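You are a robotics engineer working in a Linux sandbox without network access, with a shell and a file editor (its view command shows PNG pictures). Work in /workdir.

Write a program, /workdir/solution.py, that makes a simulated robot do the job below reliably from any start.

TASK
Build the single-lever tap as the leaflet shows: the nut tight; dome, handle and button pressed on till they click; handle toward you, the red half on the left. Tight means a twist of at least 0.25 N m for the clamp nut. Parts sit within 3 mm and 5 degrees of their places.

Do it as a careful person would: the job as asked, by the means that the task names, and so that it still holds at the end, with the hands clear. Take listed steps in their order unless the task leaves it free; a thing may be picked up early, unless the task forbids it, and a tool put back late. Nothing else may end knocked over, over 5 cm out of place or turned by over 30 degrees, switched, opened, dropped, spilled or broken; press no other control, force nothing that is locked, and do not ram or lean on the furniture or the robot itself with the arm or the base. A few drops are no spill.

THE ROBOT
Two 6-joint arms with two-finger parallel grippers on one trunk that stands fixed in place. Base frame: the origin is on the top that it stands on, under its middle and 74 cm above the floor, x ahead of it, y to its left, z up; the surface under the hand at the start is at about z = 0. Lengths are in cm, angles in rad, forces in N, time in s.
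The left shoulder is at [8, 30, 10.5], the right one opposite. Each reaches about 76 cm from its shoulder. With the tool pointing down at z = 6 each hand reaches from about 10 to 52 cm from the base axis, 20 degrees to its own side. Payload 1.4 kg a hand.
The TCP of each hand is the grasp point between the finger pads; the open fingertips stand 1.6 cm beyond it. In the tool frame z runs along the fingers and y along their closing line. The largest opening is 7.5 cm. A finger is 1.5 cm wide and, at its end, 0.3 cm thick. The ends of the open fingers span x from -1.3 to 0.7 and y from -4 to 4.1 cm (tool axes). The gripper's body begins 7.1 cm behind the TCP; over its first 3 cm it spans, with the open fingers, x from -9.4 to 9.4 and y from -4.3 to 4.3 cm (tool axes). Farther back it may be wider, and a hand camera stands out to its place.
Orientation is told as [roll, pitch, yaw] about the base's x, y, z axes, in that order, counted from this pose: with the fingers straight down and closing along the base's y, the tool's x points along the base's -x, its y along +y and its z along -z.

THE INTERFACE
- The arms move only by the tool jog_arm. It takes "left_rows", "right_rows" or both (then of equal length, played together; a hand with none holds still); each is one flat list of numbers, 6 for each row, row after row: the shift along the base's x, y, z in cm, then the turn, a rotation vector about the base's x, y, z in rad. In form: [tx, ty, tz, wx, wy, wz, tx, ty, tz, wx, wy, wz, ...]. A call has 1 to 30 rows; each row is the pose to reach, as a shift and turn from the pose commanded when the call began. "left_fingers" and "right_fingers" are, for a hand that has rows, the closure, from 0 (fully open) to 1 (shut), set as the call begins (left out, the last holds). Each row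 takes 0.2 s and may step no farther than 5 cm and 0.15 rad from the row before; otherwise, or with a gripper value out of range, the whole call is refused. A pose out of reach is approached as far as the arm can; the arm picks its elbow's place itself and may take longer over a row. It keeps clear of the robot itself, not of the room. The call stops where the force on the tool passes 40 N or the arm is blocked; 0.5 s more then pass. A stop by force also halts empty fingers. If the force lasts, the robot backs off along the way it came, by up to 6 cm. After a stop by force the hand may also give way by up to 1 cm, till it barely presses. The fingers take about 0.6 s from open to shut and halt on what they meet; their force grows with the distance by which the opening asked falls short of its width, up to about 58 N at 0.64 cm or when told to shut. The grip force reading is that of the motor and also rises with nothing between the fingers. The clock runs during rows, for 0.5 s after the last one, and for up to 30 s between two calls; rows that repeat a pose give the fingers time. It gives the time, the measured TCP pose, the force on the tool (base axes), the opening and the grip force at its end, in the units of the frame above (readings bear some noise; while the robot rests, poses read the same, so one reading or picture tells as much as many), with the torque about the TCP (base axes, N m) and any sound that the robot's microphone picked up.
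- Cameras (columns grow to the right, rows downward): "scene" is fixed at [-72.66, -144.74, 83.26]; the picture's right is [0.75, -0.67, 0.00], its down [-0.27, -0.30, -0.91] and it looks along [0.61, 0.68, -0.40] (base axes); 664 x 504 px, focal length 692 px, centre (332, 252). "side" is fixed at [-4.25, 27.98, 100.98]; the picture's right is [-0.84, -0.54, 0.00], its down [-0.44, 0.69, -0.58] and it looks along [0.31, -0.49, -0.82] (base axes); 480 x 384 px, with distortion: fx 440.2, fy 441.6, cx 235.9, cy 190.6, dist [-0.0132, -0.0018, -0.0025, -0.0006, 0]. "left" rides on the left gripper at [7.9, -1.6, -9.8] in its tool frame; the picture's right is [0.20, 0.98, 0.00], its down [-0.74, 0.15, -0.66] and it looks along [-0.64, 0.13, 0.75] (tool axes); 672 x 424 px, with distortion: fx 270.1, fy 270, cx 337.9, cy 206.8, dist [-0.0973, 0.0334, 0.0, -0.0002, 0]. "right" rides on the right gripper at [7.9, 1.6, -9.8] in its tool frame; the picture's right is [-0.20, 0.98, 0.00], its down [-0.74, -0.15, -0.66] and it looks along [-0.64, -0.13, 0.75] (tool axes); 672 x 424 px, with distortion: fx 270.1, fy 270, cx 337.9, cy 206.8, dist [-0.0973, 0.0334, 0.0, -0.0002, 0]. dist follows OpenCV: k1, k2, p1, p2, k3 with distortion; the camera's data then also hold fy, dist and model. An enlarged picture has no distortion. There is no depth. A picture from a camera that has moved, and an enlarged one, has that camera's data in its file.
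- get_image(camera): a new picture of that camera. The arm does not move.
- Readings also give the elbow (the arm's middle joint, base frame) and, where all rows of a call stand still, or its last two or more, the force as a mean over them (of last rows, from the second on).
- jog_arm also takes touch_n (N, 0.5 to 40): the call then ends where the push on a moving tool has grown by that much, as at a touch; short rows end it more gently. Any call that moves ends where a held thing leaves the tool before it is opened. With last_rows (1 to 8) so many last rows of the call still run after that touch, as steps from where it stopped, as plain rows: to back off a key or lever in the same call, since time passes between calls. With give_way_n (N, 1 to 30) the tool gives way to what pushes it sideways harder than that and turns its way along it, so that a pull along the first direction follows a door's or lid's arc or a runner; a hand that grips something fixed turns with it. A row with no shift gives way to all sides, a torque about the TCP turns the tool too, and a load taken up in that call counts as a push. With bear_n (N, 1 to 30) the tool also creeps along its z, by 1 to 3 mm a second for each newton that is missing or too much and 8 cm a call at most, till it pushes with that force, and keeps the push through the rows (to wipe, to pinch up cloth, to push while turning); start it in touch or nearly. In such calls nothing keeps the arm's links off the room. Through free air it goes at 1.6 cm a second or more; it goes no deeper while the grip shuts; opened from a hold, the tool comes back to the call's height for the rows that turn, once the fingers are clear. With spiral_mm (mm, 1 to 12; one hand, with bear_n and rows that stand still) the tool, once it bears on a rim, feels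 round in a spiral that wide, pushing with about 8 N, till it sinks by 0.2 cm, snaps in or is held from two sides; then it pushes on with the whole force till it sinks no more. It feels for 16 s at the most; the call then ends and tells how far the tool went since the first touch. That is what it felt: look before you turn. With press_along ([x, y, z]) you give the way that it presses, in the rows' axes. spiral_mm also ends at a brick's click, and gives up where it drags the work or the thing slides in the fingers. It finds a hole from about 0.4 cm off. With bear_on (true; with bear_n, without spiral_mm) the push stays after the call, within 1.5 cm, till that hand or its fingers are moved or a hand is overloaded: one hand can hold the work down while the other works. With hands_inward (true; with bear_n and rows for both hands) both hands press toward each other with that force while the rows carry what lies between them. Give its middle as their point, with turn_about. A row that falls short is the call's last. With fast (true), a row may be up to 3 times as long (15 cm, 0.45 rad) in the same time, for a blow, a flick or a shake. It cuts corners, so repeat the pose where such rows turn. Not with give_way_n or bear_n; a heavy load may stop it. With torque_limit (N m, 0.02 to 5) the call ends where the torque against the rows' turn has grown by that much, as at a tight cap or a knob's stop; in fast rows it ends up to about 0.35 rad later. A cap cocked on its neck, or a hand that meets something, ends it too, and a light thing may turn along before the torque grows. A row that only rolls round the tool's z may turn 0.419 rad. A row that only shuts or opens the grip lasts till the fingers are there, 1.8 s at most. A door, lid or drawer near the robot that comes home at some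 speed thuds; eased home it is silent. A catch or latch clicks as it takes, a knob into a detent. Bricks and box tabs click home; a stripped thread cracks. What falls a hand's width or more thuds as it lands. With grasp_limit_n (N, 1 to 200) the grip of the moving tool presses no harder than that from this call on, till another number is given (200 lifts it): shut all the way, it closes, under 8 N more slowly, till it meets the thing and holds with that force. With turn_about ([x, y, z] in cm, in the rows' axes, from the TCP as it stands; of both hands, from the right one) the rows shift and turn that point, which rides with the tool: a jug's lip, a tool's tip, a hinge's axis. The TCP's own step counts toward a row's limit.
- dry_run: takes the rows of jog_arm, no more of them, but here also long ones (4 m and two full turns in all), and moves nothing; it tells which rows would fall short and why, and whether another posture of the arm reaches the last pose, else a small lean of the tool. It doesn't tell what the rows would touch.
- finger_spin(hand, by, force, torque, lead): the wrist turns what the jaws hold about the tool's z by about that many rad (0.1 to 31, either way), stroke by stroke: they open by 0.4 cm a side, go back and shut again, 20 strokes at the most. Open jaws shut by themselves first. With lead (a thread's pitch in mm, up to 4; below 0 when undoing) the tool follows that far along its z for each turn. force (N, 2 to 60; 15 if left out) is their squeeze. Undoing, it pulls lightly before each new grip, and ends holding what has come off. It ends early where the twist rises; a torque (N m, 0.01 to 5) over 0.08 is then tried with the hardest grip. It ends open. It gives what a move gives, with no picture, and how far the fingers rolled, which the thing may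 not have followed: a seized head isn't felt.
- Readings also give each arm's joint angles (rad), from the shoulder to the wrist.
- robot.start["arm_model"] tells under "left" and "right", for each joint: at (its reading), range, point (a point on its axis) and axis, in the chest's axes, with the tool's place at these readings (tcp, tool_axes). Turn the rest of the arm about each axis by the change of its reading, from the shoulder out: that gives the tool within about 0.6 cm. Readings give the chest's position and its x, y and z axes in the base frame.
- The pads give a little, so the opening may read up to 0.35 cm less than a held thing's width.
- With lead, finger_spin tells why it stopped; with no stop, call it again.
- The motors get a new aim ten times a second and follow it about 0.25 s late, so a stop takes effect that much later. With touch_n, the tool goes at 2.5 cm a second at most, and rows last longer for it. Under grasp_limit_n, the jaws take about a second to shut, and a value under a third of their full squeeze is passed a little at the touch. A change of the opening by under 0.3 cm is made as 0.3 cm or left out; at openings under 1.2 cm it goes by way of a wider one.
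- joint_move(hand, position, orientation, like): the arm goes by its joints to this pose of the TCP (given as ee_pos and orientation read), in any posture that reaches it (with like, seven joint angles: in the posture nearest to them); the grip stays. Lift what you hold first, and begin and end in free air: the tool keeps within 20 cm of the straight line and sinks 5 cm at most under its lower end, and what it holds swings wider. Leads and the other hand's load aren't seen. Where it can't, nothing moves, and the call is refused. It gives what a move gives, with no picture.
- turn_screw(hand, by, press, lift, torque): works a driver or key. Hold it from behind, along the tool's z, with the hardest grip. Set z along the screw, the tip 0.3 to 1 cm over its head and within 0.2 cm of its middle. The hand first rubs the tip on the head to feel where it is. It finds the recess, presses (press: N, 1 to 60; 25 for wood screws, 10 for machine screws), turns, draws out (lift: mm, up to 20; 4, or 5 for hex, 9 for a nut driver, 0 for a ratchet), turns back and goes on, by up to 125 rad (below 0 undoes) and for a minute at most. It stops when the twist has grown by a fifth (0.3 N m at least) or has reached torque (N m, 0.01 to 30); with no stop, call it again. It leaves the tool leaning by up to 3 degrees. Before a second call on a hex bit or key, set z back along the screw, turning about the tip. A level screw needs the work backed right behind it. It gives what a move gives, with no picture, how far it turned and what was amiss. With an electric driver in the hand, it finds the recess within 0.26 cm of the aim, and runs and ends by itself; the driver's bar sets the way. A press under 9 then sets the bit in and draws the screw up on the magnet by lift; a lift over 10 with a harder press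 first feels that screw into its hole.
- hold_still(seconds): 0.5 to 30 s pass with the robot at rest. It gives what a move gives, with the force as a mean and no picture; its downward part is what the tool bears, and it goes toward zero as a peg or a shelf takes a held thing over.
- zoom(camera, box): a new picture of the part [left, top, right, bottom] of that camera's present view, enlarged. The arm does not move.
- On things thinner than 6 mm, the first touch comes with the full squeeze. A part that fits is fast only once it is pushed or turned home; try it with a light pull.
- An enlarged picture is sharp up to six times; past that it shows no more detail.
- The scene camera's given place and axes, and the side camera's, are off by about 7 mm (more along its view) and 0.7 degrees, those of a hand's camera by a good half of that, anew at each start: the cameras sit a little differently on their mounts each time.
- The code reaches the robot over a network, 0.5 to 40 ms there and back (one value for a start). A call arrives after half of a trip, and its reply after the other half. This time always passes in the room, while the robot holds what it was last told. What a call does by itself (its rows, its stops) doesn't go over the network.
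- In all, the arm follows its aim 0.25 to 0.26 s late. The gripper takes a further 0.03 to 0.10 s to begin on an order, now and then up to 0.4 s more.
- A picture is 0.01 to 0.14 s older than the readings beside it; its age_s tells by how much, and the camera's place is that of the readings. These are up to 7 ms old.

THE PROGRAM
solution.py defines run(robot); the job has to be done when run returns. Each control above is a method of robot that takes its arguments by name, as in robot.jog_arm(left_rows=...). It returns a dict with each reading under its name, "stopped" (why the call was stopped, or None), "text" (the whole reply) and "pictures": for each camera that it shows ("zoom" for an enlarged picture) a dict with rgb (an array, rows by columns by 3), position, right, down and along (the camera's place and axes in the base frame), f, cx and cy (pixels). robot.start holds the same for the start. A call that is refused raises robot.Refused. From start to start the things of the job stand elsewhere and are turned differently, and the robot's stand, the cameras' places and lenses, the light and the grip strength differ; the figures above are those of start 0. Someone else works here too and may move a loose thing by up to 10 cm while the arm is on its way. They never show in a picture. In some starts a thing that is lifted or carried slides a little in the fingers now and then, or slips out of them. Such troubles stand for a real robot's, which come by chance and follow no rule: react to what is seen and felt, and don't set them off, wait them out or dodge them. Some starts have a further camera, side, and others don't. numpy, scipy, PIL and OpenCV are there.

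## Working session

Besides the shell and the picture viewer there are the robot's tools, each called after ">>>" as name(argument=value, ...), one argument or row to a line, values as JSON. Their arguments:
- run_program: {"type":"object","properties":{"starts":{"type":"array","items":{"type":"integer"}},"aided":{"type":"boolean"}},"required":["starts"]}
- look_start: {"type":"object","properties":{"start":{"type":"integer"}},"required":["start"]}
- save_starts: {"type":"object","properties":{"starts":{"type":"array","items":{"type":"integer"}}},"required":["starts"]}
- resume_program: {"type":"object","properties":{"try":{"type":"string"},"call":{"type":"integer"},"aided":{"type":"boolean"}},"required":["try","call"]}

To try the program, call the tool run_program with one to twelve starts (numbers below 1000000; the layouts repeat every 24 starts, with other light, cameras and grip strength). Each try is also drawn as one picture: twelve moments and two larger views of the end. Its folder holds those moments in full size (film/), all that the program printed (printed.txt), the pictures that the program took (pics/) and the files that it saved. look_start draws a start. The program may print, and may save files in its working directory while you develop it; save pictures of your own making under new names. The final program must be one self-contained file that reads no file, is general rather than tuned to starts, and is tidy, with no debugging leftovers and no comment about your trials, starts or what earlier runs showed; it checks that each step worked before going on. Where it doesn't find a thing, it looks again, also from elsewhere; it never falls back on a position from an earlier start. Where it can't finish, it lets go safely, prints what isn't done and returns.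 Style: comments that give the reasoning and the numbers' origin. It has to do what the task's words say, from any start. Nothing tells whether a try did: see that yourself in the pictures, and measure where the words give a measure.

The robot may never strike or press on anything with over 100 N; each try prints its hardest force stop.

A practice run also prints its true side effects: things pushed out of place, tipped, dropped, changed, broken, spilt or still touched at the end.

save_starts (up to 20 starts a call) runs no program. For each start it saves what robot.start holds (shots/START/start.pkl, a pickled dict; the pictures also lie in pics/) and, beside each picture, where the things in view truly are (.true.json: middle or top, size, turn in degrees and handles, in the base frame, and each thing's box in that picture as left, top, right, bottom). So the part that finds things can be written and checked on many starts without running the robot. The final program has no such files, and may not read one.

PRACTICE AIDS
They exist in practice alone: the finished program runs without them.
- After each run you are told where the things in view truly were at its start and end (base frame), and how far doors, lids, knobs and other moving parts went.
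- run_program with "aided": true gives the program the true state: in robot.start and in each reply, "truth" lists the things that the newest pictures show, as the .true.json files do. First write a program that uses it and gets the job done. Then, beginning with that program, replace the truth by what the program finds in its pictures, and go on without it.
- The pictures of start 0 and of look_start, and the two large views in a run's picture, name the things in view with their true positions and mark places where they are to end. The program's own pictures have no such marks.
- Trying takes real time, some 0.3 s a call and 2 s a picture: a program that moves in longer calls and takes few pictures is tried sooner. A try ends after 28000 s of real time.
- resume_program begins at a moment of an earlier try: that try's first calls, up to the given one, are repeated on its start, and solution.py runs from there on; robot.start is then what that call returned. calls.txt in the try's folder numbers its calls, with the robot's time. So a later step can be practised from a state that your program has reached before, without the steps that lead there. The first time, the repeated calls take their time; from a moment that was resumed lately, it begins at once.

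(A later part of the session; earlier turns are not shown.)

```bash
cd /workdir; cat src/m_steps.py src/z_run.py src/g_cell.py
```

```text
# ------------------------------------------------------------------ the steps
def recover(cell):
    """Empties the hands after a setback, and notes where the part has got to."""
    for arm in cell.arms:
        if arm.held is None:
            continue
        thing, T = arm.held, arm.true_pose() @ arm.in_hand
        on_tap, lost = inv(cell.tap) @ T, arm.opening < arm.held_width - 0.8
        over_tap = norm(on_tap[:2, 3]) < 2.5
        if over_tap and on_tap[2, 3] < PARTS[thing.kind].entry - 0.3:
            arm.line(arm.true_pose())
            let_go(cell, arm, on_tap)
        elif lost:
            arm.held, thing.quality, thing.blur = None, 0.0, 5.0
            thing.T = flat_pose(T[0, 3], T[1, 3], 0, yaw_of(T)) @ SET_DOWN[thing.kind][0]
            if over_tap:
                cell.stack[thing] = flat_pose(0, 0, PARTS[thing.kind].entry, yaw_of(on_tap))
            arm.line(shifted(arm.true_pose(), 2 * UP))
        else:
            if over_tap:
                arm.line(shifted(arm.true_pose(), max(stack_top(cell) + 1.5 - T[2, 3], 0) * UP))
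            look_in_hand(cell, arm)
            put_down(cell, arm)


def look_at_tap(cell, step, guesses):
    """Measures a part on the tap with the hand that is nearer, from up to three places."""
    arm = min(cell.arms, key=lambda a: norm(a.true_pose()[:2, 3] - cell.tap[:2, 3]) + norm(a.kin.base - cell.tap[:2, 3]))
    for attempt in range(3):
        if (go_to_view(cell, arm, step.thing, arm.read_angles(), 2.0 * attempt + 0.5 * step.setbacks)
                and inspect(cell, arm, step.thing, guesses)):
            return True
    return False


def sits_home(cell, step):
    """Looks whether a part is down and level. The task allows 3 mm and 5 degrees."""
    thing = step.thing
    yaw = yaw_of(cell.stack[thing])
    guesses = [shifted(step.home(yaw), rise * UP) for rise in np.arange(0, step.part.entry - step.seat + 0.5, 0.7)]
    if not look_at_tap(cell, step, guesses) and not thing.sure:
        # It fell over the tap, but not onto it.
        del cell.stack[thing]
        return False
    T = cell.stack[thing]
    if T[2, 3] > step.seat + 0.27 or tilt_of(inv(step.home(yaw_of(T))) @ T) > 0.08:
        return False
    cell.stack[thing], thing.quality = step.home(yaw_of(T)), 1.0
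    return True


def swivel(cell, step, yaw):
    plan = take(cell, lambda: plan_on_tap(cell, step, step.home(yaw), swivel=True), 0.5 * step.setbacks)
    Fitting(cell, step, plan).swivel()


def straighten(cell, step):
    """Looks whether the spout or the handle points to the front, within half of what the task allows,
    and swivels it there if not."""
    yaw = yaw_of(cell.stack[step.thing])
    if not look_at_tap(cell, step, [step.home(yaw + turn) for turn in np.arange(-20, 21) * 0.03]):
        raise Setback(f"the {step.kind} doesn't show on the tap")
    yaw = yaw_of(cell.stack[step.thing])
    cell.stack[step.thing] = step.home(yaw)
    if abs(yaw) > 0.044:
        swivel(cell, step, 0.0)
    return abs(yaw) <= 0.044


def best_plan(cell, step):
    """The cheapest way onto the tap for any part of the step's kind; looks for one if none is known."""
    things = [thing for thing in cell.things if thing.kind == step.kind and thing not in cell.stack]
    if all(thing.quality < 0.5 for thing in things):
        survey(cell, [min(things, key=lambda thing: thing.T is None)], 12)
    plans = [plan_fitting(cell, thing, step) for thing in things if thing.quality >= 0.5]
    if not plans:
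        raise Setback(f"the {step.kind} isn't to be found")
    return min(plans, key=lambda plan: plan.cost)


def make_room(cell, step):
    """Swivels the spout aside where it makes a part hard to get at."""
    spout, plan = cell.step_for("spout"), best_plan(cell, step)
    if spout.thing not in cell.stack or plan.cost < 4.5:
        return
    now, gains = cell.stack[spout.thing], {}
    for yaw in (0.0, -0.45, 0.45, -0.9, 0.9):
        if plan_on_tap(cell, spout, spout.home(yaw), swivel=True).cost < math.inf:
            cell.stack[spout.thing] = spout.home(yaw)
            gains[yaw] = min(plan.cost, 50) - plan_fitting(cell, plan.thing, step).cost - abs(yaw)
            cell.stack[spout.thing] = now
    if max(gains.values(), default=0) > 1.5:
        swivel(cell, spout, max(gains, key=gains.get))


def advance(cell, step):
    """Brings a step one move nearer to its end; tells whether it is done."""
    # The button turns with the handle, so it goes on in line with that.
    yaw = yaw_of(cell.stack[cell.step_for("handle").thing]) if step.kind == "button" else 0.0
    if step.thing in cell.stack:
        if sits_home(cell, step) and step.secured:
            return True
        if step.thing in cell.stack:
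            target = step.home(yaw if step.part.keyed else yaw_of(cell.stack[step.thing]))
            fitting = Fitting(cell, step, take(cell, lambda: plan_on_tap(cell, step, target, swivel=False),
                                               0.5 * step.setbacks))
            if fitting.height > step.halt + 0.25:
                fitting.slide_on(fitting.height)
            fitting.finish()
        return False
    make_room(cell, step)
    plan = take(cell, lambda: best_plan(cell, step), 0.5 * step.setbacks)
    step.thing = plan.thing
    lift(cell, plan.arm)
    if plan.final:
        plan.target = flat_pose(0, 0, 0, yaw) @ plan.target
        fitting = Fitting(cell, step, plan)
        fitting.approach()
        fitting.slide_on(step.part.entry)
        fitting.finish()
    else:
        put_down(cell, plan.arm, plan.target)
    return False


def persist(cell, step, action):
    """Repeats an action till it reports success, and mends what goes wrong on the way."""
    step.setbacks = 0
    for _ in range(14):
        try:
            recover(cell)
            if action(cell, step):
                return True
        except Setback as setback:
            print(f"{step.kind}: {setback}")
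            step.setbacks += 1
            if step.setbacks == 8:
                break
    return False
def build(cell):
    """Does the job; gives what isn't done."""
    wake_up(cell)
    survey(cell, cell.things, 12)
    if not cell.tap_found or not cell.leaflet.sure:
        return ["the tap's body or the leaflet, which tells its front, wasn't found; nothing is built"]
    spout, handle = cell.step_for("spout"), cell.step_for("handle")
    for number, step in enumerate(cell.steps):
        if step is handle:
            # Later the lever is in the way of a hand that swivels the spout.
            persist(cell, spout, straighten)
        if not persist(cell, step, advance):
            return [f"the {later.kind} isn't fitted" for later in cell.steps[number:]]
        if step is handle:
            persist(cell, handle, straighten)
    return [f"the {step.kind} doesn't point to the front" for step in (spout, handle)
            if not persist(cell, step, straighten)]


def withdraw(cell):
    """Puts down whatever is still held, and takes both hands away from the work."""
    for _ in range(3):
        try:
            recover(cell)
            for arm in cell.arms:
                park(arm)
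            return
        except Setback as setback:
            print(f"withdrawing: {setback}")


def run(robot):
    cell = Cell(robot)
    try:
        undone = build(cell)
    except Setback as setback:
        undone = [f"the work couldn't begin: {setback}"]
    withdraw(cell)
    print("Not done: " + "; ".join(undone) + "." if undone else "The tap is built.")
# ------------------------------------------------------------- the workplace
CLAMPED = spread(0.005, 0.0005)


class Thing:
    """Something on the table. T is its pose when last seen, `quality` how well that is borne out, and
    `blur` by how many cm it may be off. `refuted` lists where a close look didn't find it."""
    # Right fits in enlarged pictures score about 0.7 to 0.95, wrong ones up to 0.6.
    SURE = 0.68

    def __init__(self, kind):
        self.kind, self.T, self.quality, self.blur, self.refuted = kind, None, 0.0, math.inf, []

    @property
    def sure(self):
        return self.quality >= self.SURE


class Cell:
    """The robot and what it knows of its surroundings."""

    def __init__(self, robot):
        self.robot, self.readings = robot, robot.start
        self.calibration = Calibration()
        self.arms = [Arm(self, name) for name in ("left", "right")]
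        self.things = [Thing(kind) for kind in [*SOLIDS, "glide ring"] if kind != "tap"]
        self.leaflet = next(thing for thing in self.things if thing.kind == "leaflet")
        self.tap_found = False
        self.walls, self.clicks, self.chance = [], 0, np.random.default_rng(0)
        self.steps = [Step(*row) for row in STEPS]
        self.stack = {}  # the parts that are on the tap, with their poses in its axes

    def call(self, name, **arguments):
        try:
            reply = getattr(self.robot, name)(**arguments)
        except self.robot.Refused as refusal:
            raise Setback(f"{name} was refused: {refusal}") from None
        if "left_ee_pos" in reply:
            self.readings = reply
        heard = [line for line in reply["text"].splitlines() if line.startswith("heard")]
        self.clicks += any("snap" in line or "click" in line for line in heard)
        return reply

    @property
    def tap(self):
        return self.calibration.tap_pose()

    def other(self, arm):
        return self.arms[arm is self.arms[0]]

    def step_for(self, kind):
        return next(step for step in self.steps if step.kind == kind)

    def pose_of(self, thing):
        return self.tap @ self.stack[thing] if thing in self.stack else thing.T

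    def loose(self, but=None):
        taken = [but, *(arm.held for arm in self.arms), *self.stack]
        return [thing for thing in self.things if thing.T is not None and thing not in taken]

    def standing(self, but=None):
        """(kind, pose) of all that stands on the table."""
        fitted = [(thing.kind, self.tap @ T) for thing, T in self.stack.items() if thing is not but]
        return [("tap", self.tap)] * self.tap_found + fitted + [(thing.kind, thing.T) for thing in self.loose(but)]

    def space(self, arm=None, but=None, other_at=None):
        """What an arm must keep clear of, the other arm included: where it is, or at the angles `other_at`."""
        solids = [s for kind, T in self.standing(but) for s in solids_at(kind, T)] + self.walls
        # Each arm stands on a plate.
        solids += [cuboid((-4.5, -10.5, 0), (4.5, 10.5, 2.2), flat_pose(*a.kin.base)) for a in self.arms]
        rods = list(MAST)
        if arm:
            other = self.other(arm)
            q = other.read_angles() if other_at is None else other_at
            rods += arm_rods(other.kin, q)
            solids.append(cuboid((-10.5, -7.5, -10), (2.5, 7.5, 2.6), other.true_pose(q)))
        return Space(solids + [capsule(a, b, r + 1.5) for a, b, r in rods])

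    def tap_shapes(self, but=None):
        """The tap as far as it is built: one shape for all that is round its axis or fixed, and the
        (shape, pose) of tube, stem and lever, which may swivel and so tell nothing of its place."""
        parts = [(pieces_of(thing.kind, 48), T) for thing, T in self.stack.items() if thing is not but]
        return (Shape(*pieces_of("tap", 48), *(moved(pieces[0], T) for pieces, T in parts)),
                [(Shape(*pieces[1:]), self.tap @ T) for pieces, T in parts if pieces[1:]])

    # ---- measuring with a hand's camera
    def doubt(self, arm, T, freedom, on_tap=False):
        """Covariance of where a thing at T may seem to be: the arm's errors and its own freedom."""
        J = self.calibration.sensitivity(arm, T, on_tap)
        return J @ self.calibration.P @ J.T + freedom

    def learn(self, arm, view, fit, freedom, on_tap=False):
        """Corrects the calibration by the fit of a standing thing; gives its pose in the new frame."""
        in_camera, tap = inv(view.T) @ fit.T, self.tap
        J = self.calibration.sensitivity(arm, fit.prior, on_tap)
        self.calibration.update(J, J @ self.calibration.P @ J.T + freedom, gap(fit.T, fit.prior), fit.covariance)
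        # Loose things were placed by pictures that held the tap too, so they keep their places beside it.
        for thing in self.loose():
            thing.T = self.tap @ inv(tap) @ thing.T
        view.T = arm.true_pose() @ arm.mount
        return view.T @ in_camera

    def measure_tap(self, arm, view, but=None):
        shape, others = self.tap_shapes(but)
        others += [(shape_of(arm.held.kind), arm.true_pose() @ arm.in_hand)] if arm.held else []
        others += [(shape_of(but.kind), self.tap @ self.stack[but])] if but else []
        fit = search(view, shape, [self.tap], self.doubt(arm, self.tap, CLAMPED, True), others)
        if fit.score > 0.5 and fit.count >= 40 and fit.surprise < 40:
            self.learn(arm, view, fit, CLAMPED, True)

    def measure_held(self, arm, view):
        """Fits the held part. Between the pads it can shift, turn about their closing line, and roll
        about its axis or its tube. If it doesn't fit well where it was, it is looked for five times as far."""
        tool, kind = arm.true_pose(), arm.held.kind
        T = tool @ arm.in_hand
        to_world = np.kron(np.eye(2), tool[:3, :3])
        to_world[:3, 3:] = np.cross(tool[:3, :3].T, T[:3, 3] - apply(tool, (0, 0, 1))).T
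        by_tube = kind == "spout" and arm.held_width < 3
        roll = to_world[:, 3:] @ arm.in_hand[:3, :3] @ (TUBE_AXES[:, 0] if by_tube else UP)

        def fit_within(scale, pivots, rolls):
            in_tool = np.diag(np.array([0.15 * scale, 0.03, 0.15 * scale, 0.01, 0.035 * scale, 0.015]) ** 2)
            covariance = (to_world @ in_tool @ to_world.T + spread(0.02, 0.003)
                          + np.outer(roll, roll) * (0.03 + max(rolls)) ** 2)
            poses = [nudged(T, to_world[:, 4] * a + roll * b) for a in pivots for b in rolls]
            return search(view, shape_of(kind), poses, covariance, keep=2 + scale // 2)
        fit = fit_within(1, [0], [0])
        if fit.score < 0.75:
            # Only a tube or a lever shows a roll well enough to be followed far.
            rolls = np.arange(-2, 3) * 0.08 if len(SOLIDS[kind]) > 1 and kind != "cartridge" else [0]
            fit = max(fit, fit_within(5, np.arange(-4, 5) * 0.09, rolls), key=lambda f: f.score + 0.05 * (f is fit))
        if fit.score > 0.5 and fit.count >= 40:
            arm.in_hand = inv(tool) @ fit.T


# ------------------------------------------------------------ ways for an arm
def room(arm, q, balls, space):
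    """The least gap between the arm at joint angles (..., 6) and anything else."""
    T, points = arm.kin.chain(q)
    hand = carried(T, balls)
    every = np.concatenate([hand, link_balls(points)], -2)
    # The table's height is known better than the place of any thing, hence the 0.25 cm.
    table = (every[..., 2] - every[..., 3]).min(-1) + 0.25
    return np.minimum(np.minimum(space.clearance(every), table), own_clearance(arm.kin, points, hand))


def arm_balls(arm):
    balls = hand_balls(arm.opening)
    return balls if arm.held is None else np.concatenate([balls, part_balls(arm.held.kind, arm.in_hand)])


def tucked(arm, heading):
    """Joint angles with the hand drawn in high over the arm's foot; the heading counts toward the other arm."""
    q = arm.kin.inverse(tool_pose((arm.kin.base[0] + 17, arm.kin.base[1], 22), 0, 0.3))[0]
    return np.r_[heading, q[1:]]


def path_through(arm, corners, pace):
    """Joint angles along a broken line, `pace` cm apart as measured at the tool and the wrist."""
    fine = np.concatenate([np.linspace(a, b, 12, endpoint=False) for a, b in zip(corners, corners[1:])]
                          + [[corners[-1]]])
    T, points = arm.kin.chain(fine)
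    steps = np.maximum.reduce([np.linalg.norm(np.diff(T[:, :3, 3], axis=0), axis=1),
                               np.linalg.norm(np.diff(points[:, 3], axis=0), axis=1),
                               25 * np.abs(np.diff(fine, axis=0)).max(1)])
    way = np.r_[0, np.cumsum(steps + 1e-9)]
    at = way[-1] * eased(math.ceil(way[-1] / pace) + 3)
    return np.stack([np.interp(at, way, fine[:, j]) for j in range(6)], 1), way[-1]


def find_way(arm, goal):
    """Corners of a way in joint space to the angles `goal`: straight, or over raised and drawn-in postures."""
    start, space, balls = arm.read_angles(), arm.cell.space(arm), arm_balls(arm)
    ends = room(arm, np.array([start, goal]), balls, space)

    def via(q, rise, draw):
        q = q - rise * np.eye(6)[1]
        return np.clip(q + draw * (np.r_[tucked(arm, q[0])[:5], q[5]] - q), *arm.kin.limits.T)

    def cost(corners):
        path, length = path_through(arm, corners, 2.0)
        gaps = room(arm, path, balls, space)
        if gaps.min() < min(0.6, ends.min() - 0.05):
            return math.inf
        # The soft arm trails and cuts corners by up to 2 cm, so narrower places count against a way.
        return length + 6 * (np.maximum(3.0 - gaps, 0) ** 2).sum()

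    ways = [[start, goal]] + [[start, via(start, rise, draw), via(goal, rise, draw), goal]
                              for rise in (0.1, 0.22, 0.4, 0.65) for draw in (0, 0.5, 1)]
    ways += [[start, via(start, rise, 0), via(start, rise, 1), via(goal, rise, 1), via(goal, rise, 0), goal]
             for rise in (0.15, 0.4)]
    costs = [cost(way) for way in ways]
    chance = arm.cell.chance
    while min(costs) == math.inf and len(ways) < 400:
        middle = [via(q + chance.normal(0, 0.25, 6), *chance.uniform(0, (0.7, 1))) for q in (start, goal)]
        ways.append([start, *middle, goal])
        costs.append(cost(ways[-1]))
    if min(costs) == math.inf:
        raise Setback("no free way for the arm")
    return ways[int(np.argmin(costs))]


def travel(arm, goal, opening=None):
    """Moves through free air to a true tool pose, or to joint angles."""
    goal = arm.angles(goal) if np.ndim(goal) == 2 else goal
    corners = [arm.kin.inverse(arm.aim)[0], *find_way(arm, goal)[1:]]
    # 3.2 cm a row is 16 cm a second.
    arm.run(path_through(arm, corners, 3.2)[0], opening)


def parked(arm):
    """Joint angles with an arm drawn in and turned away from the middle, as far as there is room."""
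    candidates = np.array([tucked(arm, a) for a in (-1.1, -0.8, -0.5, -0.2, -1.4, 0, 0.3, 0.6)])
    return candidates[np.minimum(room(arm, candidates, hand_balls(FULL_OPENING), arm.cell.space()), 4).argmax()]


def park(arm):
    goal = parked(arm)
    if np.abs(goal - arm.read_angles()).max() > 0.1:
        travel(arm, goal)
```

```bash
cd /workdir; cat src/f_arm.py src/e_space.py
```

```text
# -------------------------------------------------------------------- the arms
class Setback(Exception):
    """A step went wrong in a way that a fresh look and another try may mend."""


# The motors act as springs (N m a radian): their readings against the force, on pressing the table.
STIFFNESS = np.array([80.0, 80.0, 80.0, 10.0, 10.0, 10.0])
# A tremor of about twice each joint's friction (rad) lets the joints come to rest on their aim.
TREMOR = np.array([0.011, 0.012, 0.012, 0.02, 0.014, 0.016])
FULL_OPENING = 7.5


class Calibration:
    """A Kalman filter for how far each hand truly lies from its readings, and for the tap's place.

    For each arm: 6 joint offsets, 4 sags under its own weight, a lasting error of the camera's
    mount (6) and an error that holds only near the present posture (6).
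    """
    SIZE = 22
    LOCAL = np.array([0.07] * 3 + [0.004] * 3)

    def __init__(self):
        self.x = np.r_[np.tile(np.r_[np.zeros(6), 1e-3, 1.5e-3, 8e-3, 7e-3, np.zeros(12)], 2), 0, 0, 0]
        deviation = np.r_[0.012, [0.02] * 5, 1e-3, 1.5e-3, 7e-3, 5e-3, [0.07] * 3, [0.006] * 3, self.LOCAL]
        self.P = np.diag(np.r_[deviation, deviation, 1, 1, 1] ** 2)

    def tap_pose(self, x=None):
        px, py, yaw = (self.x if x is None else x)[-3:]
        return flat_pose(px, py, 0, yaw)

    def set_tap(self, arm, T):
        """Enters the tap where an arm sees it, so that its place shares that arm's errors."""
        share = -self.sensitivity(arm, T, False)[[0, 1, 5], :-3]
        self.x[-3:] = T[0, 3], T[1, 3], yaw_of(T)
        self.P[-3:, :-3] = share @ self.P[:-3, :-3]
        self.P[:-3, -3:] = self.P[-3:, :-3].T
        self.P[-3:, -3:] = self.P[-3:, :-3] @ share.T + np.diag([0.3, 0.3, 0.02]) ** 2

    def fade(self, arm, moved):
        """The local error is forgotten as the joints move on; any move may take up some play."""
        keep, part = 0.85 * math.exp(-moved / 0.4), slice(arm.offset + 16, arm.offset + 22)
        self.x[part] *= keep
        self.P[part] *= keep
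        self.P[:, part] *= keep
        self.P[part, part] += np.diag(self.LOCAL ** 2) * (1 - keep ** 2)

    def sensitivity(self, arm, T, on_tap):
        """How the pose that a thing at T seems to have changes with each number of the filter."""
        q, J = arm.read_angles(), np.zeros((6, len(self.x)))
        now, in_tap = arm.true_pose(q), inv(self.tap_pose()) @ T
        for k in [*range(arm.offset, arm.offset + self.SIZE), *((-3, -2, -1) if on_tap else ())]:
            x = self.x.copy()
            x[k] += 1e-6
            J[:, k] = gap(now @ inv(arm.true_pose(q, x)) @ (self.tap_pose(x) @ in_tap if on_tap else T), T) / 1e-6
        return J

    def update(self, J, S, seen, covariance):
        """Takes in a fit that began with covariance S, moved by `seen` and ended with `covariance`."""
        gain = self.P @ J.T @ np.linalg.inv(S)
        self.x += gain @ seen
        self.P -= gain @ (S - covariance) @ gain.T
        self.P = (self.P + self.P.T) / 2


class Arm:
    """One arm. Its methods take and give true poses; the calibration turns them into commands."""

    def __init__(self, cell, name):
        self.cell, self.name, start = cell, name, cell.robot.start
        self.side = 1 if name == "left" else -1
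        self.offset = Calibration.SIZE * (name == "right")
        self.kin = Kinematics(start["arm_model"][name], np.array(start["chest position"]))
        self.lens = start["pictures"][name]
        self.aim = self.read_pose()
        self.held, self.in_hand, self.held_width = None, None, 0.0
        # The camera's place in tool axes as described; fit_mount corrects it.
        s = self.side
        axes = np.array([[0.203 * s, 0.979, 0], [-0.738, 0.153 * s, -0.657], [-0.643, 0.133 * s, 0.754]])
        self.mount = pose(Rotation.from_matrix(axes.T).as_matrix(), (7.9, -1.63 * s, -9.77))

    # ---- readings
    def reading(self, key):
        return self.cell.readings[f"{self.name}_{key}"]

    def read_pose(self):
        return pose(Rotation.from_euler("xyz", self.reading("orientation")).as_matrix() @ TOOL_DOWN,
                    self.reading("ee_pos"))

    def read_angles(self):
        return self.kin.inverse(self.read_pose())[0]

    @property
    def opening(self):
        return self.reading("opening")

    def errors(self, q, x=None):
        """The joints' offsets at this posture, and the error left in tool axes."""
        x = (self.cell.calibration.x if x is None else x)[self.offset:self.offset + Calibration.SIZE]
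        return x[:6] + np.r_[0, x[6:10], 0] * self.kin.weight_torques(q), nudged(np.eye(4), x[10:16] + x[16:22])

    def true_pose(self, q=None, x=None):
        q = self.read_angles() if q is None else q
        offsets, rest = self.errors(q, x)
        return self.kin.forward(q + offsets) @ rest

    def angles(self, T, force=0.0):
        """The joint command that brings the tool truly to T, and presses straight down there."""
        offsets, rest = self.errors(self.kin.inverse(T)[0])
        q = self.kin.inverse(T @ inv(rest))[0] - offsets
        if force:
            # The push acts along the axis of the held part, or else through the tool point.
            lever = np.zeros(3) if self.held is None else T[:3, :3] @ self.in_hand[:3, 3] / 100
            J = self.kin.jacobian(q)
            q = q + (J[:3].T @ (-force * UP) / 100 + J[3:].T @ np.cross(lever, -force * UP)) / STIFFNESS
        return q

    def wrench(self):
        """The force (N) and torque (N m) that the tool exerts, by how far the joints are wound up."""
        q = self.read_angles()
        J = self.kin.jacobian(q) / np.array([[100, 100, 100, 1, 1, 1]]).T
        return np.linalg.solve(J.T, STIFFNESS * (self.kin.inverse(self.aim)[0] - q))

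    # ---- moves
    def run(self, commands, opening=None):
        """Plays joint commands as rows. Any stop, by force or for a lost part, is a setback."""
        limits = self.kin.limits
        poses, before = [self.aim], self.read_angles()
        for T in self.kin.forward(np.clip(commands, limits[:, 0] + 0.005, limits[:, 1] - 0.005)):
            last, d = poses[-1], gap(T, poses[-1])
            count = math.ceil(max(norm(d[:3]) / 4.8, norm(d[3:]) / 0.14, 1e-9))
            poses += [nudged(last, d * k / count) for k in range(1, count + 1)]
        poses, stopped = poses[1:], None
        fingers = {} if opening is None else {f"{self.name}_fingers": float(np.clip(1 - opening / FULL_OPENING, 0, 1))}
        while poses and not stopped:
            now, poses = poses[:30], poses[30:]
            rows = np.concatenate([gap(T, self.aim) for T in now]).tolist()
            stopped = self.cell.call("jog_arm", **{f"{self.name}_rows": rows}, **fingers)["stopped"]
            self.aim = self.read_pose() if stopped else now[-1]
        self.cell.calibration.fade(self, norm(self.read_angles() - before))
        if stopped:
            raise Setback(stopped)

    def tremble(self, commands, strength, fading):
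        """Plays joint commands with a tremor that fades over the last rows. Its offsets swap their
        sign each row, and are so combined that the tool point hardly moves."""
        signs = np.array(list(itertools.product((1, -1), repeat=6))) * TREMOR
        quiet = signs[np.linalg.norm(signs @ self.kin.jacobian(commands[-1])[:3].T, axis=1).argmin()]
        left = np.arange(len(commands))[::-1]
        self.run(commands + np.outer(strength * np.minimum(left / fading, 1) * (-1) ** left, quiet))

    def line_commands(self, T, speed):
        start = self.true_pose(self.kin.inverse(self.aim)[0])
        d = gap(T, start)
        # 0.2 s a row; a turn counts as the way of a point 15 cm off.
        count = math.ceil(max(norm(d[:3]), 15 * norm(d[3:])) / (0.2 * speed) + 0.5)
        return [self.angles(nudged(start, d * t)) for t in eased(count)]

    def line(self, T, speed=5.0):
        self.tremble(self.line_commands(T, speed), 0.7, 2)

    def steady(self, T, speed=4.0):
        """Goes straight to T and comes to rest there in spite of friction; gives how far it is off."""
        commands = self.line_commands(T, speed)
        self.tremble(commands + commands[-1:] * 9, 1.0, 9)
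        return gap(self.true_pose(), T)

    def take_up_load(self):
        """In free air, what a tremor leaves of the way is sag: from now on the commands make up for it."""
        self.aim = self.read_pose()

    def settle(self, T, tolerance):
        for attempt in range(3):
            off = self.steady(T)
            if norm(off[:3]) < tolerance and norm(off[3:]) < tolerance / 10:
                return
            if attempt and norm(off[:3]) > 1.0:
                raise Setback("the hand doesn't get to its place")
            self.take_up_load()

    def set_opening(self, opening):
        self.run([self.kin.inverse(self.aim)[0]] * 4, opening)

    # ---- pictures
    def look(self, at=None, radius=None):
        """A picture of the hand's camera: all of it, or enlarged round a ball at `at`."""
        T = self.true_pose()
        if at is None:
            picture = self.cell.call("get_image", camera=self.name)["pictures"][self.name]
        else:
            box = zoom_box(self.lens, apply(inv(T @ self.mount), at), radius)
            picture = self.cell.call("zoom", camera=self.name, box=box)["pictures"]["zoom"]
        view = View(picture, T @ self.mount)
        other = self.cell.other(self)
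        rods = MAST + arm_rods(other.kin, other.read_angles())
        robot = Shape(*(rod(a, b, r + 1) for a, b, r in rods),
                      *(moved(piece, other.true_pose()) for piece in hand_pieces(other.opening, 1)))
        view.blockers = [(Shape(*hand_pieces(self.opening, 0.12)), inv(self.mount)), (robot, inv(view.T))]
        return view

    def fit_mount(self, picture):
        """Finds where the camera sits on this start from the fingers that it sees; gives the score."""
        view = View(picture, self.mount)
        fingers = Shape(*(finger(self.opening, side, count=6) for side in (1, -1)))
        fingers.creased[:] = False
        best = Fit(np.eye(4))
        for depth in (0, -0.4, 0.4, -0.8, 0.8):
            T = best_slide(view, fingers, pose(p=depth * self.mount[:3, 2]), 20).T
            fit = refine([view], fingers, T, spread(0.35, 0.004), (6, 4, 3, 2, 2), prior=np.eye(4))
            best = max(best, fit, key=lambda f: f.score)
        if best.score > 0.6:
            self.mount = inv(best.T) @ self.mount
        return best.score


def eased(count):
    """Shares of a way for `count` rows, with a gentle start and end."""
    pace = np.minimum(np.minimum(np.arange(1, count + 1), np.arange(count, 0, -1)) / 2.5, 1)
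    return np.cumsum(pace) / pace.sum()


def zoom_box(lens, C, radius):
    """The part of a camera's picture that holds a ball at C (camera axes); six times is its limit."""
    height, width = lens["rgb"].shape[:2]
    x = C[:2] / max(C[2], 1.0)
    k1, k2 = (0, 0) if lens.get("dist") is None else lens["dist"][:2]
    r2 = min(x @ x, 1.5)
    uv = np.array([lens["cx"], lens["cy"]]) + lens["f"] * x * (1 + k1 * r2 + k2 * r2 * r2)
    half = np.clip(lens["f"] * radius / max(C[2], 1.0), height / 12, height / 2 - 1) * np.array([width / height, 1])
    uv = np.clip(uv, half, (width, height) - half)
    return np.r_[uv - half, uv + half].tolist()
# ----------------------------------------------------------------- free space
# A solid is (pose, half sizes, whether it is round about its z, radius of a skin round it).
def cuboid(lo, hi, T=np.eye(4)):
    return T @ pose(p=np.add(lo, hi) / 2), np.subtract(hi, lo) / 2, False, 0.0


def drum(r, z0, z1):
    return pose(p=(0, 0, (z0 + z1) / 2)), np.array([r, 1e3, (z1 - z0) / 2]), True, 0.0


def capsule(a, b, r):
    z = unit(np.subtract(b, a))
    x = unit(np.cross(z, [0.3, 0.5, 0.8]))
    T = pose(np.stack([x, np.cross(z, x), z], 1), np.add(a, b) / 2)
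    return T, np.array([0, 0, norm(np.subtract(b, a)) / 2]), False, r


TUBE = [(x, 0, z) for x, z in (SPOUT_PATH[k] for k in (1, 2, 3, 6, 9))]
# The tube's straight part rises by 0.46 rad.
TUBE_AXES = rot([0, -0.46, 0])
SOLIDS = {
    "base ring": [drum(2.9, 0, 1.1)],
    "glide ring": [drum(2.76, 0, 0.4)],
    "spout": [drum(2.75, 0, 4.76)] + [capsule(a, b, 1.05) for a, b in zip(TUBE, TUBE[1:])],
    "cartridge": [drum(1.75, 0, 3.4), drum(1.2, 0, 4.6), drum(0.64, 0, 6.0),
                  cuboid((1.6, -0.25, 0.2), (2.01, 0.25, 3.27))],
    "nut": [drum(2.4, 0, 2.6)],
    "dome": [drum(2.75, 0, 3.63)],
    "handle": [drum(2.25, 0, 1.98), drum(0.4, 0, 2.56), cuboid((1.5, -0.8, -0.3), (8.62, 0.8, 0.3), LEVER)],
    "button": [drum(1, 0, 1)],
    "tap": [cuboid((-5.5, -7, 0), (5.5, 7, BOARD_TOP)), cuboid((-1.3, -9.4, 0), (1.3, 9.4, 0.6)),
            drum(2.1, 0, BODY_TOP)],
    "peg board": [cuboid((-4, -4.5, 0), (18, 4.5, 1.2)), drum(1.9, 0, 5.8)],
    "ribbed board": [cuboid((-8.5, -3.5, 0), (8.5, 3.5, 0.8))]
    + [cuboid((x - 0.4, -3.3, 0), (x + 0.4, 3.3, 1.6)) for x in (-5.7, -3.3, 3.3, 5.7)],
    # The sheet with 1 cm to spare, and the stand behind it.
    "leaflet": [cuboid((-3, -22, 0), (1, 22, 30.7), SHEET), cuboid((-20, -22, 0), (-6, 22, 13))],
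}


def solids_at(kind, T):
    return [(T @ A, *rest) for A, *rest in SOLIDS[kind]]


class Space:
    """Distances from balls (x, y, z, radius) to a set of solids."""

    def __init__(self, solids):
        poses, half, self.round, skin = (np.array(column) for column in zip(*solids))
        self.axes, self.places = poses[:, :3, :3].astype(np.float32), poses[:, :3, 3].astype(np.float32)
        self.half, self.skin = half.astype(np.float32), skin.astype(np.float32)

    def distance(self, P):
        flat, best = P.reshape(-1, 3).astype(np.float32), np.inf
        for axes, place, half, is_round, skin in zip(self.axes, self.places, self.half, self.round, self.skin):
            x, y, z = np.abs(axes.T @ (flat - place).T)
            x, y, z = (np.sqrt(x * x + y * y) if is_round else x) - half[0], y - half[1], z - half[2]
            outside = np.sqrt(np.maximum(x, 0) ** 2 + np.maximum(y, 0) ** 2 + np.maximum(z, 0) ** 2)
            best = np.minimum(best, outside + np.minimum(np.maximum(np.maximum(x, y), z), 0) - skin)
        return best.reshape(P.shape[:-1])

    def clearance(self, balls):
        return (self.distance(balls[..., :3]) - balls[..., 3]).min(-1)


def finger_balls(opening):
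    """Balls that fill the fingers; they grow toward the palm, where the hand's place is less sure."""
    table, balls = np.array(FINGER[::-1]), []
    for z in (1.45, 0.9, 0.2, -0.7, -1.8, -3.2, -4.7, -6.2):
        x0, x1, inner, outer = (np.interp(z, table[:, 0], table[:, k]) for k in (1, 2, 3, 4))
        r, spare = (outer - inner) / 2, 0.08 * (1.45 - z)
        for x in np.linspace(x0 + r, x1 - r, int((x1 - x0) / (0.45 + 1.5 * r)) + 2):
            balls += [(x, side * (opening / 2 + inner + r + spare), z, r + spare) for side in (1, -1)]
    return np.array(balls)


# Palm, gripper motor, camera bracket and camera, from the robot's description and its pictures.
PALM_BALLS = np.array([(x, y, -8.7, 1.9) for x in (-7.8, -5.2, -2.7, -0.2) for y in (-4.2, -1.4, 1.4, 4.2)]
                      + [(-4.4, 0, -12.5, 3.6), (4.3, 0, -11.8, 1.6), (8.6, -1.3, -10.6, 2.3), (8.6, 1.3, -10.6, 2.3)])


def hand_balls(opening):
    return np.concatenate([finger_balls(opening), PALM_BALLS])


def part_balls(kind, T):
    points = apply(T, shape_of(kind, 12).vertices)
    if kind in ("spout", "handle"):
        points = np.concatenate([points[::3], apply(T, shape_of(kind, 12).surface_points(1.6)[0])])
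    _, first = np.unique(np.round(points / 1.2), axis=0, return_index=True)
    return np.c_[points[first], np.full(len(first), 0.1)]


def carried(T, balls):
    """Balls given in tool axes, for tool poses (..., 4, 4)."""
    P = balls[:, :3] @ np.swapaxes(T[..., :3, :3], -1, -2) + T[..., None, :3, 3]
    return np.concatenate([P, np.broadcast_to(balls[:, 3:], P.shape[:-1] + (1,))], -1)


def link_balls(points):
    """Balls along an arm's links, from the points of Kinematics.chain."""
    rows = [(0, 1, 0.35, 4.5), (0, 1, 0.7, 4.5), (1, 2, 0, 5.2), (1, 2, 0.25, 4.8), (1, 2, 0.5, 4.3),
            (1, 2, 0.75, 4.3), (2, 3, 0, 4.8), (3, 4, 0, 4.2), (3, 4, 0.7, 3.8)]
    a, b, t, r = (np.array(column) for column in zip(*rows))
    P = points[..., a, :] * (1 - t[:, None]) + points[..., b, :] * t[:, None]
    return np.concatenate([P, np.broadcast_to(r[:, None], P.shape[:-1] + (1,))], -1)


def arm_rods(kin, q):
    """Rods (from, to, radius) round an arm's links, its wrist motors and its hand camera."""
    T, (shoulder, elbow, wrist, centre, motor) = kin.chain(q)
    return [(np.append(kin.base, 0), shoulder, 4.5), (shoulder, elbow, 4.0), (elbow, wrist, 4.5),
            (wrist, centre, 3.5), (centre, motor, 3.3), (apply(T, (-2, 0, -13)), apply(T, (8.8, 0, -10.6)), 1.0),
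            (apply(T, (8.8, -1.7, -10.8)), apply(T, (8.8, 1.7, -10.8)), 1.8)]


def own_clearance(kin, points, balls):
    """How far balls (..., n, 4) stay from the arm's own foot and upper arm."""
    foot = np.broadcast_to(np.append(kin.base, 0), points[..., 0, :].shape)
    best = np.inf
    for a, b, r in ((foot, points[..., 0, :], 5.0), (points[..., 0, :], points[..., 1, :], 3.5)):
        d, to = (b - a)[..., None, :], balls[..., :3] - a[..., None, :]
        t = np.clip((to * d).sum(-1, keepdims=True) / (d * d).sum(-1, keepdims=True), 0, 1)
        best = np.minimum(best, (np.linalg.norm(to - t * d, axis=-1) - r - balls[..., 3]).min(-1))
    return best
```

```bash
cd /workdir; cat exp/dev.py exp/full.py; cat tools/rp.py tools/sm.py tools/ed.py; ls exp tools; df -h . | tail -1
```

```text
import pickle, os, time, sys, json, glob
np.set_printoptions(precision=2,suppress=True,linewidth=200)
START=int(os.getcwd().split('start')[-1].split('_')[0]) if 'start' in os.getcwd() else 0
_out=open('out.txt','w'); _S={'n':0,'k':0,'cell':None}
def say(*a):
    c=_S['cell']; print('[%d %.0fs]'%(_S['n'],c.readings['clock'] if c else 0),*a,file=_out,flush=True)
def g6(d): return np.r_[d[:3],np.degrees(d[3:])].round(2)
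_call=Cell.call
def call(self,name,**k):
    _S['cell']=self; r=_call(self,name,**k); _S['n']+=1
    if 'truth' in r: _S['truth']=r['truth']
    extra=[l for l in r['text'].splitlines() if not l.startswith(('left_','right_','chest','clock','left joints','right joints'))]
    if extra and name not in('zoom','get_image'): say('  TEXT',name,' | '.join(extra)[:300])
    return r
Cell.call=call
def overlay(view,bodies,tag):
    im=view.rgb.copy()
    for sh,T in bodies:
        e=view.edge_points(sh,T,4)
        for (u,v) in e['uv']:
            im[int(v+.5),int(u+.5)]=(255,0,255)
    _S['k']+=1; cv2.imwrite('o%03d_%03d_%s.jpg'%(_S['k'],_S['n'],tag),im[...,::-1],[cv2.IMWRITE_JPEG_QUALITY,92])
def logged(name,show):
    f=globals()[name]
    def g(*a,**k):
        r=f(*a,**k); show(r,*a,**k); return r
    globals()[name]=g
def keep(view,sh,f,name,text=''):
    say('   fit',name,'score %.2f n %d surprise %.0f'%(f.score,f.count,f.surprise),g6(gap(f.T,f.prior)),text,'o%d'%(_S['k']+1))
    overlay(view,[(sh,f.T)],name.replace(' ',''))
def miss(kind,T):
    c=lambda T: apply(T,(7.6,0,4.5)) if kind=='spout' else apply(T,(7,0,0)) if kind=='peg board' else T[:3,3]
    L=[true_pose_of(t) for t in saved_truth(START) if KINDS[t['name']]==kind]
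    if not L: return 0,0
    B=min(L,key=lambda B:norm(c(B)-c(T)))
    if kind=='spout' and abs(B[2,2])<.5: return norm((c(B)-c(T))[:2]),math.degrees(tilt_of(T)-tilt_of(B))
    return norm((c(B)-c(T))[:2]),math.degrees(wrap(math.atan2(T[1,0],T[0,0])-math.atan2(B[1,0],B[0,0])))
_search=search; _S['quiet']=0
def search(view,shape,poses,covariance,others=(),keep_=2,**k):
    f=_search(view,shape,poses,covariance,others,k.get('keep',keep_))
    if not _S['quiet']: keep(view,shape,f,next((k[0] for k,s in _shapes.items() if s is shape),'tap'))
    return f
def quiet(name):
    f=globals()[name]
    def g(*a,**k):
        _S['quiet']+=1
        try: return f(*a,**k)
        finally: _S['quiet']-=1
    globals()[name]=g
quiet('examine'); quiet('check_known')
logged('rated',lambda f,sight,kind,fit: hasattr(f,'view') and keep(f.view,shape_of(kind),f,kind,'col %.2f share %.2f EX q %.2f range %.0f off %.1f yaw %.0f'%(f.colour,f.share,f.quality,norm(f.T[:3,3]-f.view.eye),*miss(kind,f.T))))
logged('offers',lambda r,cell,arm,sight,kind,rests: r and say('   offers',kind,['%.2f/%.2f off %.0f'%(f.quality,f.colour,miss(kind,f.T)[0]) for f in r]))
def _known(r,cell,arm,sight): _S['sight']=sight
logged('check_known',_known)
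def _scan(r,cell,arm,*a,**k):
    v=_S['sight'].view; b=v.blockers; v.blockers=b[:2]
    overlay(v,[(sh,v.T@A) for sh,A in b[2:]],'scan')
    say('SCAN',arm.name,arm.read_angles(),'missing',[t.kind for t in cell.things if not t.sure],'o%d'%_S['k'])
logged('scan',_scan)
KINDS={'base ring':'base ring','glide ring':'glide ring','tap spout':'spout','tap cartridge':'cartridge','clamp nut':'nut','dome cover':'dome','tap handle':'handle','red and blue button':'button','single-lever tap leaflet':'leaflet','peg board':'peg board','ribbed board':'ribbed board'}
def true_pose_of(t):
    k=KINDS[t['name']]; c=np.array(t['centre']); yaw=math.radians(t['yaw'])
    if k=='leaflet': return flat_pose(c[0],c[1],0,yaw)@flat_pose(0,-9.65,0,-math.pi/2)
    if k=='peg board': return flat_pose(c[0],c[1],0,yaw)@flat_pose(7,0,0,math.pi)
    if k=='ribbed board': return flat_pose(c[0],c[1],0,yaw)
    R=rot([0,0,yaw-math.pi/2])
    if k=='spout':
        R=R@rot([0,math.radians(t['tilt']),0]); return pose(R,c-R@[7.6,0,4.5])
    if k=='handle': c=c-R@[3.1,0,0]
    return pose(R,(c[0],c[1],t['foot_top_z'][0]))
def saved_truth(s):
    T={}
    for f in glob.glob(f'/workdir/shots/{s%24}/pics/*.true.json'):
        for t in json.load(open(f))['things']: T[(t['name'],tuple(t['centre']))]=t
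    return list(T.values())
def show_truth(name=''):
    for t in _S.get('truth',[]):
        if name in t['name']: say('   TRUE',t['name'],t['centre'],'yaw',t['yaw'],'tilt',t['tilt'],t['foot_top_z'])
import io
class _P(pickle.Pickler):
    def persistent_id(self,o):
        if isinstance(o,type) and globals().get(o.__name__) is o: return ('cls',o.__name__)
        if o is _S.get('robot'): return ('robot',)
class _U(pickle.Unpickler):
    def persistent_load(self,p): return globals()[p[1]] if p[0]=='cls' else _S['robot']
def checkpoint(tag,state):
    with open('ck_%s.pkl'%tag,'wb') as f: _P(f).dump((state,_S['n'],_S['cell'].readings['clock']))
    say('CHECKPOINT',tag,'call',_S['n'])
def resumed(robot):
    """the state of the checkpoint named in /workdir/resume.txt, if this is a resumed try"""
    _S['robot']=robot
    if robot.start.get('clock',1)==0: return None
    state,_S['n'],clock=_U(open('/workdir/'+open('/workdir/resume.txt').read().strip(),'rb')).load()
    return state
def wrap_method(cls,name,after):
    f=getattr(cls,name)
    def g(self,*a,**k):
        r=f(self,*a,**k); after(r,self,*a,**k); return r
    setattr(cls,name,g)
def announced(name,text):
    f=globals()[name]
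    def g(*a,**k):
        say(name.upper(),text(*a,**k)); return f(*a,**k)
    globals()[name]=g
TRUE_NAME={v:k for k,v in KINDS.items()}
def truth(kind): show_truth(TRUE_NAME[kind])
def plan_text(p):
    return '%s %s cost %.1f %s lean %.2f open %.1f at %s target %s'%(p.thing.kind,p.arm.name,p.cost,'final' if p.final else 'VIA',tilt_of(-p.grasp),p.opening,p.thing.T[:2,3],np.r_[p.target[:3,3],yaw_of(p.target)])
logged('best_plan',lambda r,*a: say('plan',plan_text(r)))
announced('grip',lambda cell,plan: plan_text(plan))
logged('grip',lambda r,cell,plan: say('gripped',r,plan.arm.opening,plan.arm.reading('grasp_force'),plan.arm.read_angles(),g6(gap(inv(plan.arm.in_hand),plan.grasp)) if r else ''))
logged('locate',lambda r,cell,arm,thing,whole: (say('located',thing.kind,'off %.2f'%r,cell.pose_of(thing)[:3,3]),truth(thing.kind)))
logged('inspect',lambda r,cell,arm,thing,*a: (say('inspected',thing.kind,r,g6(gap(cell.stack[thing],np.eye(4)))),truth(thing.kind)))
logged('examine',lambda f,cell,arm,kind,*a: sys._getframe(2).f_code.co_name=='locate' and keep(f.view,shape_of(kind),f,kind,'LOCATE'))
logged('look_in_hand',lambda r,cell,arm: truth(arm.held.kind))
announced('put_down',lambda cell,arm,wish=None: arm.held.kind)
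announced('let_go',lambda cell,arm,on_tap=None: '%s %s'%(arm.held.kind,(arm.true_pose()@arm.in_hand)[:3,3]))
announced('swivel',lambda cell,step,yaw: '%s %.2f'%(step.kind,yaw))
announced('survey',lambda cell,wanted,tries: [t.kind for t in wanted][:2])
logged('go_to_view',lambda r,cell,arm,thing,*a: say('view',thing.kind,arm.name,arm.true_pose()[:3,3],'lean %.2f'%tilt_of(-arm.true_pose())))
wrap_method(Arm,'steady',lambda r,self,*a: say('  steady',g6(r)))
def fstate(self):
    return 'z %.2f %s F %s M %s op %.2f'%(self.height,g6(gap(self.place,self.goal(self.height)))[[0,1,3,4,5]],self.arm.reading('ft_force'),self.arm.reading('wrist_torque'),self.arm.opening)
wrap_method(Fitting,'see',lambda r,self,*a,**k: say('  see',fstate(self)))
wrap_method(Fitting,'play',lambda r,self,h,f=0,t=0,**k: say('  play to %.2f F %.0f turn %.2f:'%(np.ravel(h)[-1],np.ravel(f)[-1],np.ravel(t)[-1]),fstate(self)))
for _n in ('approach','slide_on','press','tighten','swivel'):
    def _w(n):
        f=getattr(Fitting,n)
        def g(self,*a):
            say(n.upper(),self.step.kind,*a); f(self,*a); say('done',n,self.step.secured); truth(self.step.kind)
        setattr(Fitting,n,g)
    _w(_n)
_init=Setback.__init__
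def _sb(self,*a): _init(self,*a); say('SETBACK',*a)
Setback.__init__=_sb
_persist=persist; _S['p']=0; _S['skip']=0
def persist(cell,step,action):
    _S['p']+=1
    if _S['p']<_S['skip']: return True
    checkpoint('p%d'%_S['p'],dict(cell=cell,p=_S['p']))
    say('=====',action.__name__,step.kind); r=_persist(cell,step,action); say('RESULT',action.__name__,step.kind,r,'setbacks',step.setbacks,'cpu %.0f'%time.process_time()); return r
_run=run
def run(robot):
    global Cell,wake_up,survey
    st=resumed(robot)
    if st:
        cell=_S['cell']=st['cell']; cell.readings=robot.start; _S['skip']=st['p']; real=survey
        def first(*a):
            global survey
            survey=real
        wake_up=lambda cell: None; survey=first
        undone=build(cell); withdraw(cell); print(undone)
    else: _run(robot)
    say('END')
def snap(arm,tag,radius=16):
    cell=arm.cell; ims=[]
    for cam in ('scene','side'):
        p=cell.robot.start['pictures'].get(cam) if cam in cell.robot.start['pictures'] else None
        if p is None: continue
        C=np.array([p['right'],p['down'],p['along']])@(arm.true_pose()[:3,3]+4*UP-p['position'])
        ims.append(cell.call('zoom',camera=cam,box=zoom_box(p,C,radius))['pictures']['zoom']['rgb'])
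    ims.append(cell.call('get_image',camera=arm.name)['pictures'][arm.name]['rgb'])
    _S['k']+=1; cv2.imwrite('o%03d_%03d_snap%s.jpg'%(_S['k'],_S['n'],tag),np.hstack([cv2.resize(i,(i.shape[1]*424//i.shape[0],424)) for i in ims])[...,::-1])
    say('SNAP',tag,'o%d'%_S['k'],arm.read_angles(),'F',arm.reading('ft_force'),'M',arm.reading('wrist_torque'))
wrap_method(Arm,'steady',lambda r,self,T,*a: r[2]>.45 and self.held is None and self.true_pose()[2,3]<4 and snap(self,'blocked'))
import sys,io; sys.path.insert(0,'/workdir/tools')
from sv import *
class _U(pickle.Unpickler):
    def persistent_load(self,p): return globals()[p[1]] if p[0]=='cls' else None
def load_ck(run,s,tag):
    st,n,clock=_U(open(f'/workdir/runs/{run}_start{s}/ck_{tag}.pkl','rb')).load(); return st
def whole_views(run,s,cell):
    for f in sorted(glob.glob(f'/workdir/runs/{run}_start{s}/pics/*.png')):
        name=f.split('_')[-1][:-4]
        if name not in('left','right') or f.split('/')[-1].startswith('000'): continue
        arm=cell.arms[name=='right']; v=View(load_pic(f))
        v.blockers=[(Shape(*hand_pieces(0,0.12)),inv(arm.mount))]
        yield f.split('/')[-1],arm,v
"""short report of a run: python tools/sm.py RUN [starts]"""
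import sys,glob,re
run=sys.argv[1]
for d in sorted(glob.glob(f'/workdir/runs/{run}_start*'),key=lambda d:int(d.split('start')[-1].split('_')[0])):
    if sys.argv[2:] and d.split('start')[-1] not in sys.argv[2:]: continue
    L=open(d+'/out.txt').read().splitlines(); print('##',d.split('/')[-1],L[-1][:60],open(d+'/printed.txt').read().strip().splitlines()[-1:][:1])
    for l in L:
        if 'SETBACK' in l or re.search(r'\] (SWIVEL \w+ -?\d|PUT_DOWN|SURVEY \[.\w+( \w+)?.\])',l) or 'inspected' in l and 'False' in l: print('   ',l[:110])
def sub(p,a,b,n=1):
    p='/workdir/'+p; s=open(p).read(); assert s.count(a)>=1,(p,a); open(p,'w').write(s.replace(a,b) if n==0 else s.replace(a,b,n))
def between(p,a,b,new):
    p='/workdir/'+p; s=open(p).read(); i=s.index(a); j=s.index(b,i) if b else len(s); open(p,'w').write(s[:i]+new+s[j:])
exp:
base0.py
dev.py
e1.py
e2.py
e3.py
e4.py
full.py
p1.py
p2.py
p3.py
s1.py
s2.py
t1.py
t2.py

tools:
build.py
calib.py
ed.py
exq.py
exs.py
lib.py
mont.py
ov.py
plans.py
rp.py
shapes0.py
sm.py
stack.py
sv.py
taps.json
/dev/vda        252G  3.7G   78G   5% /
```

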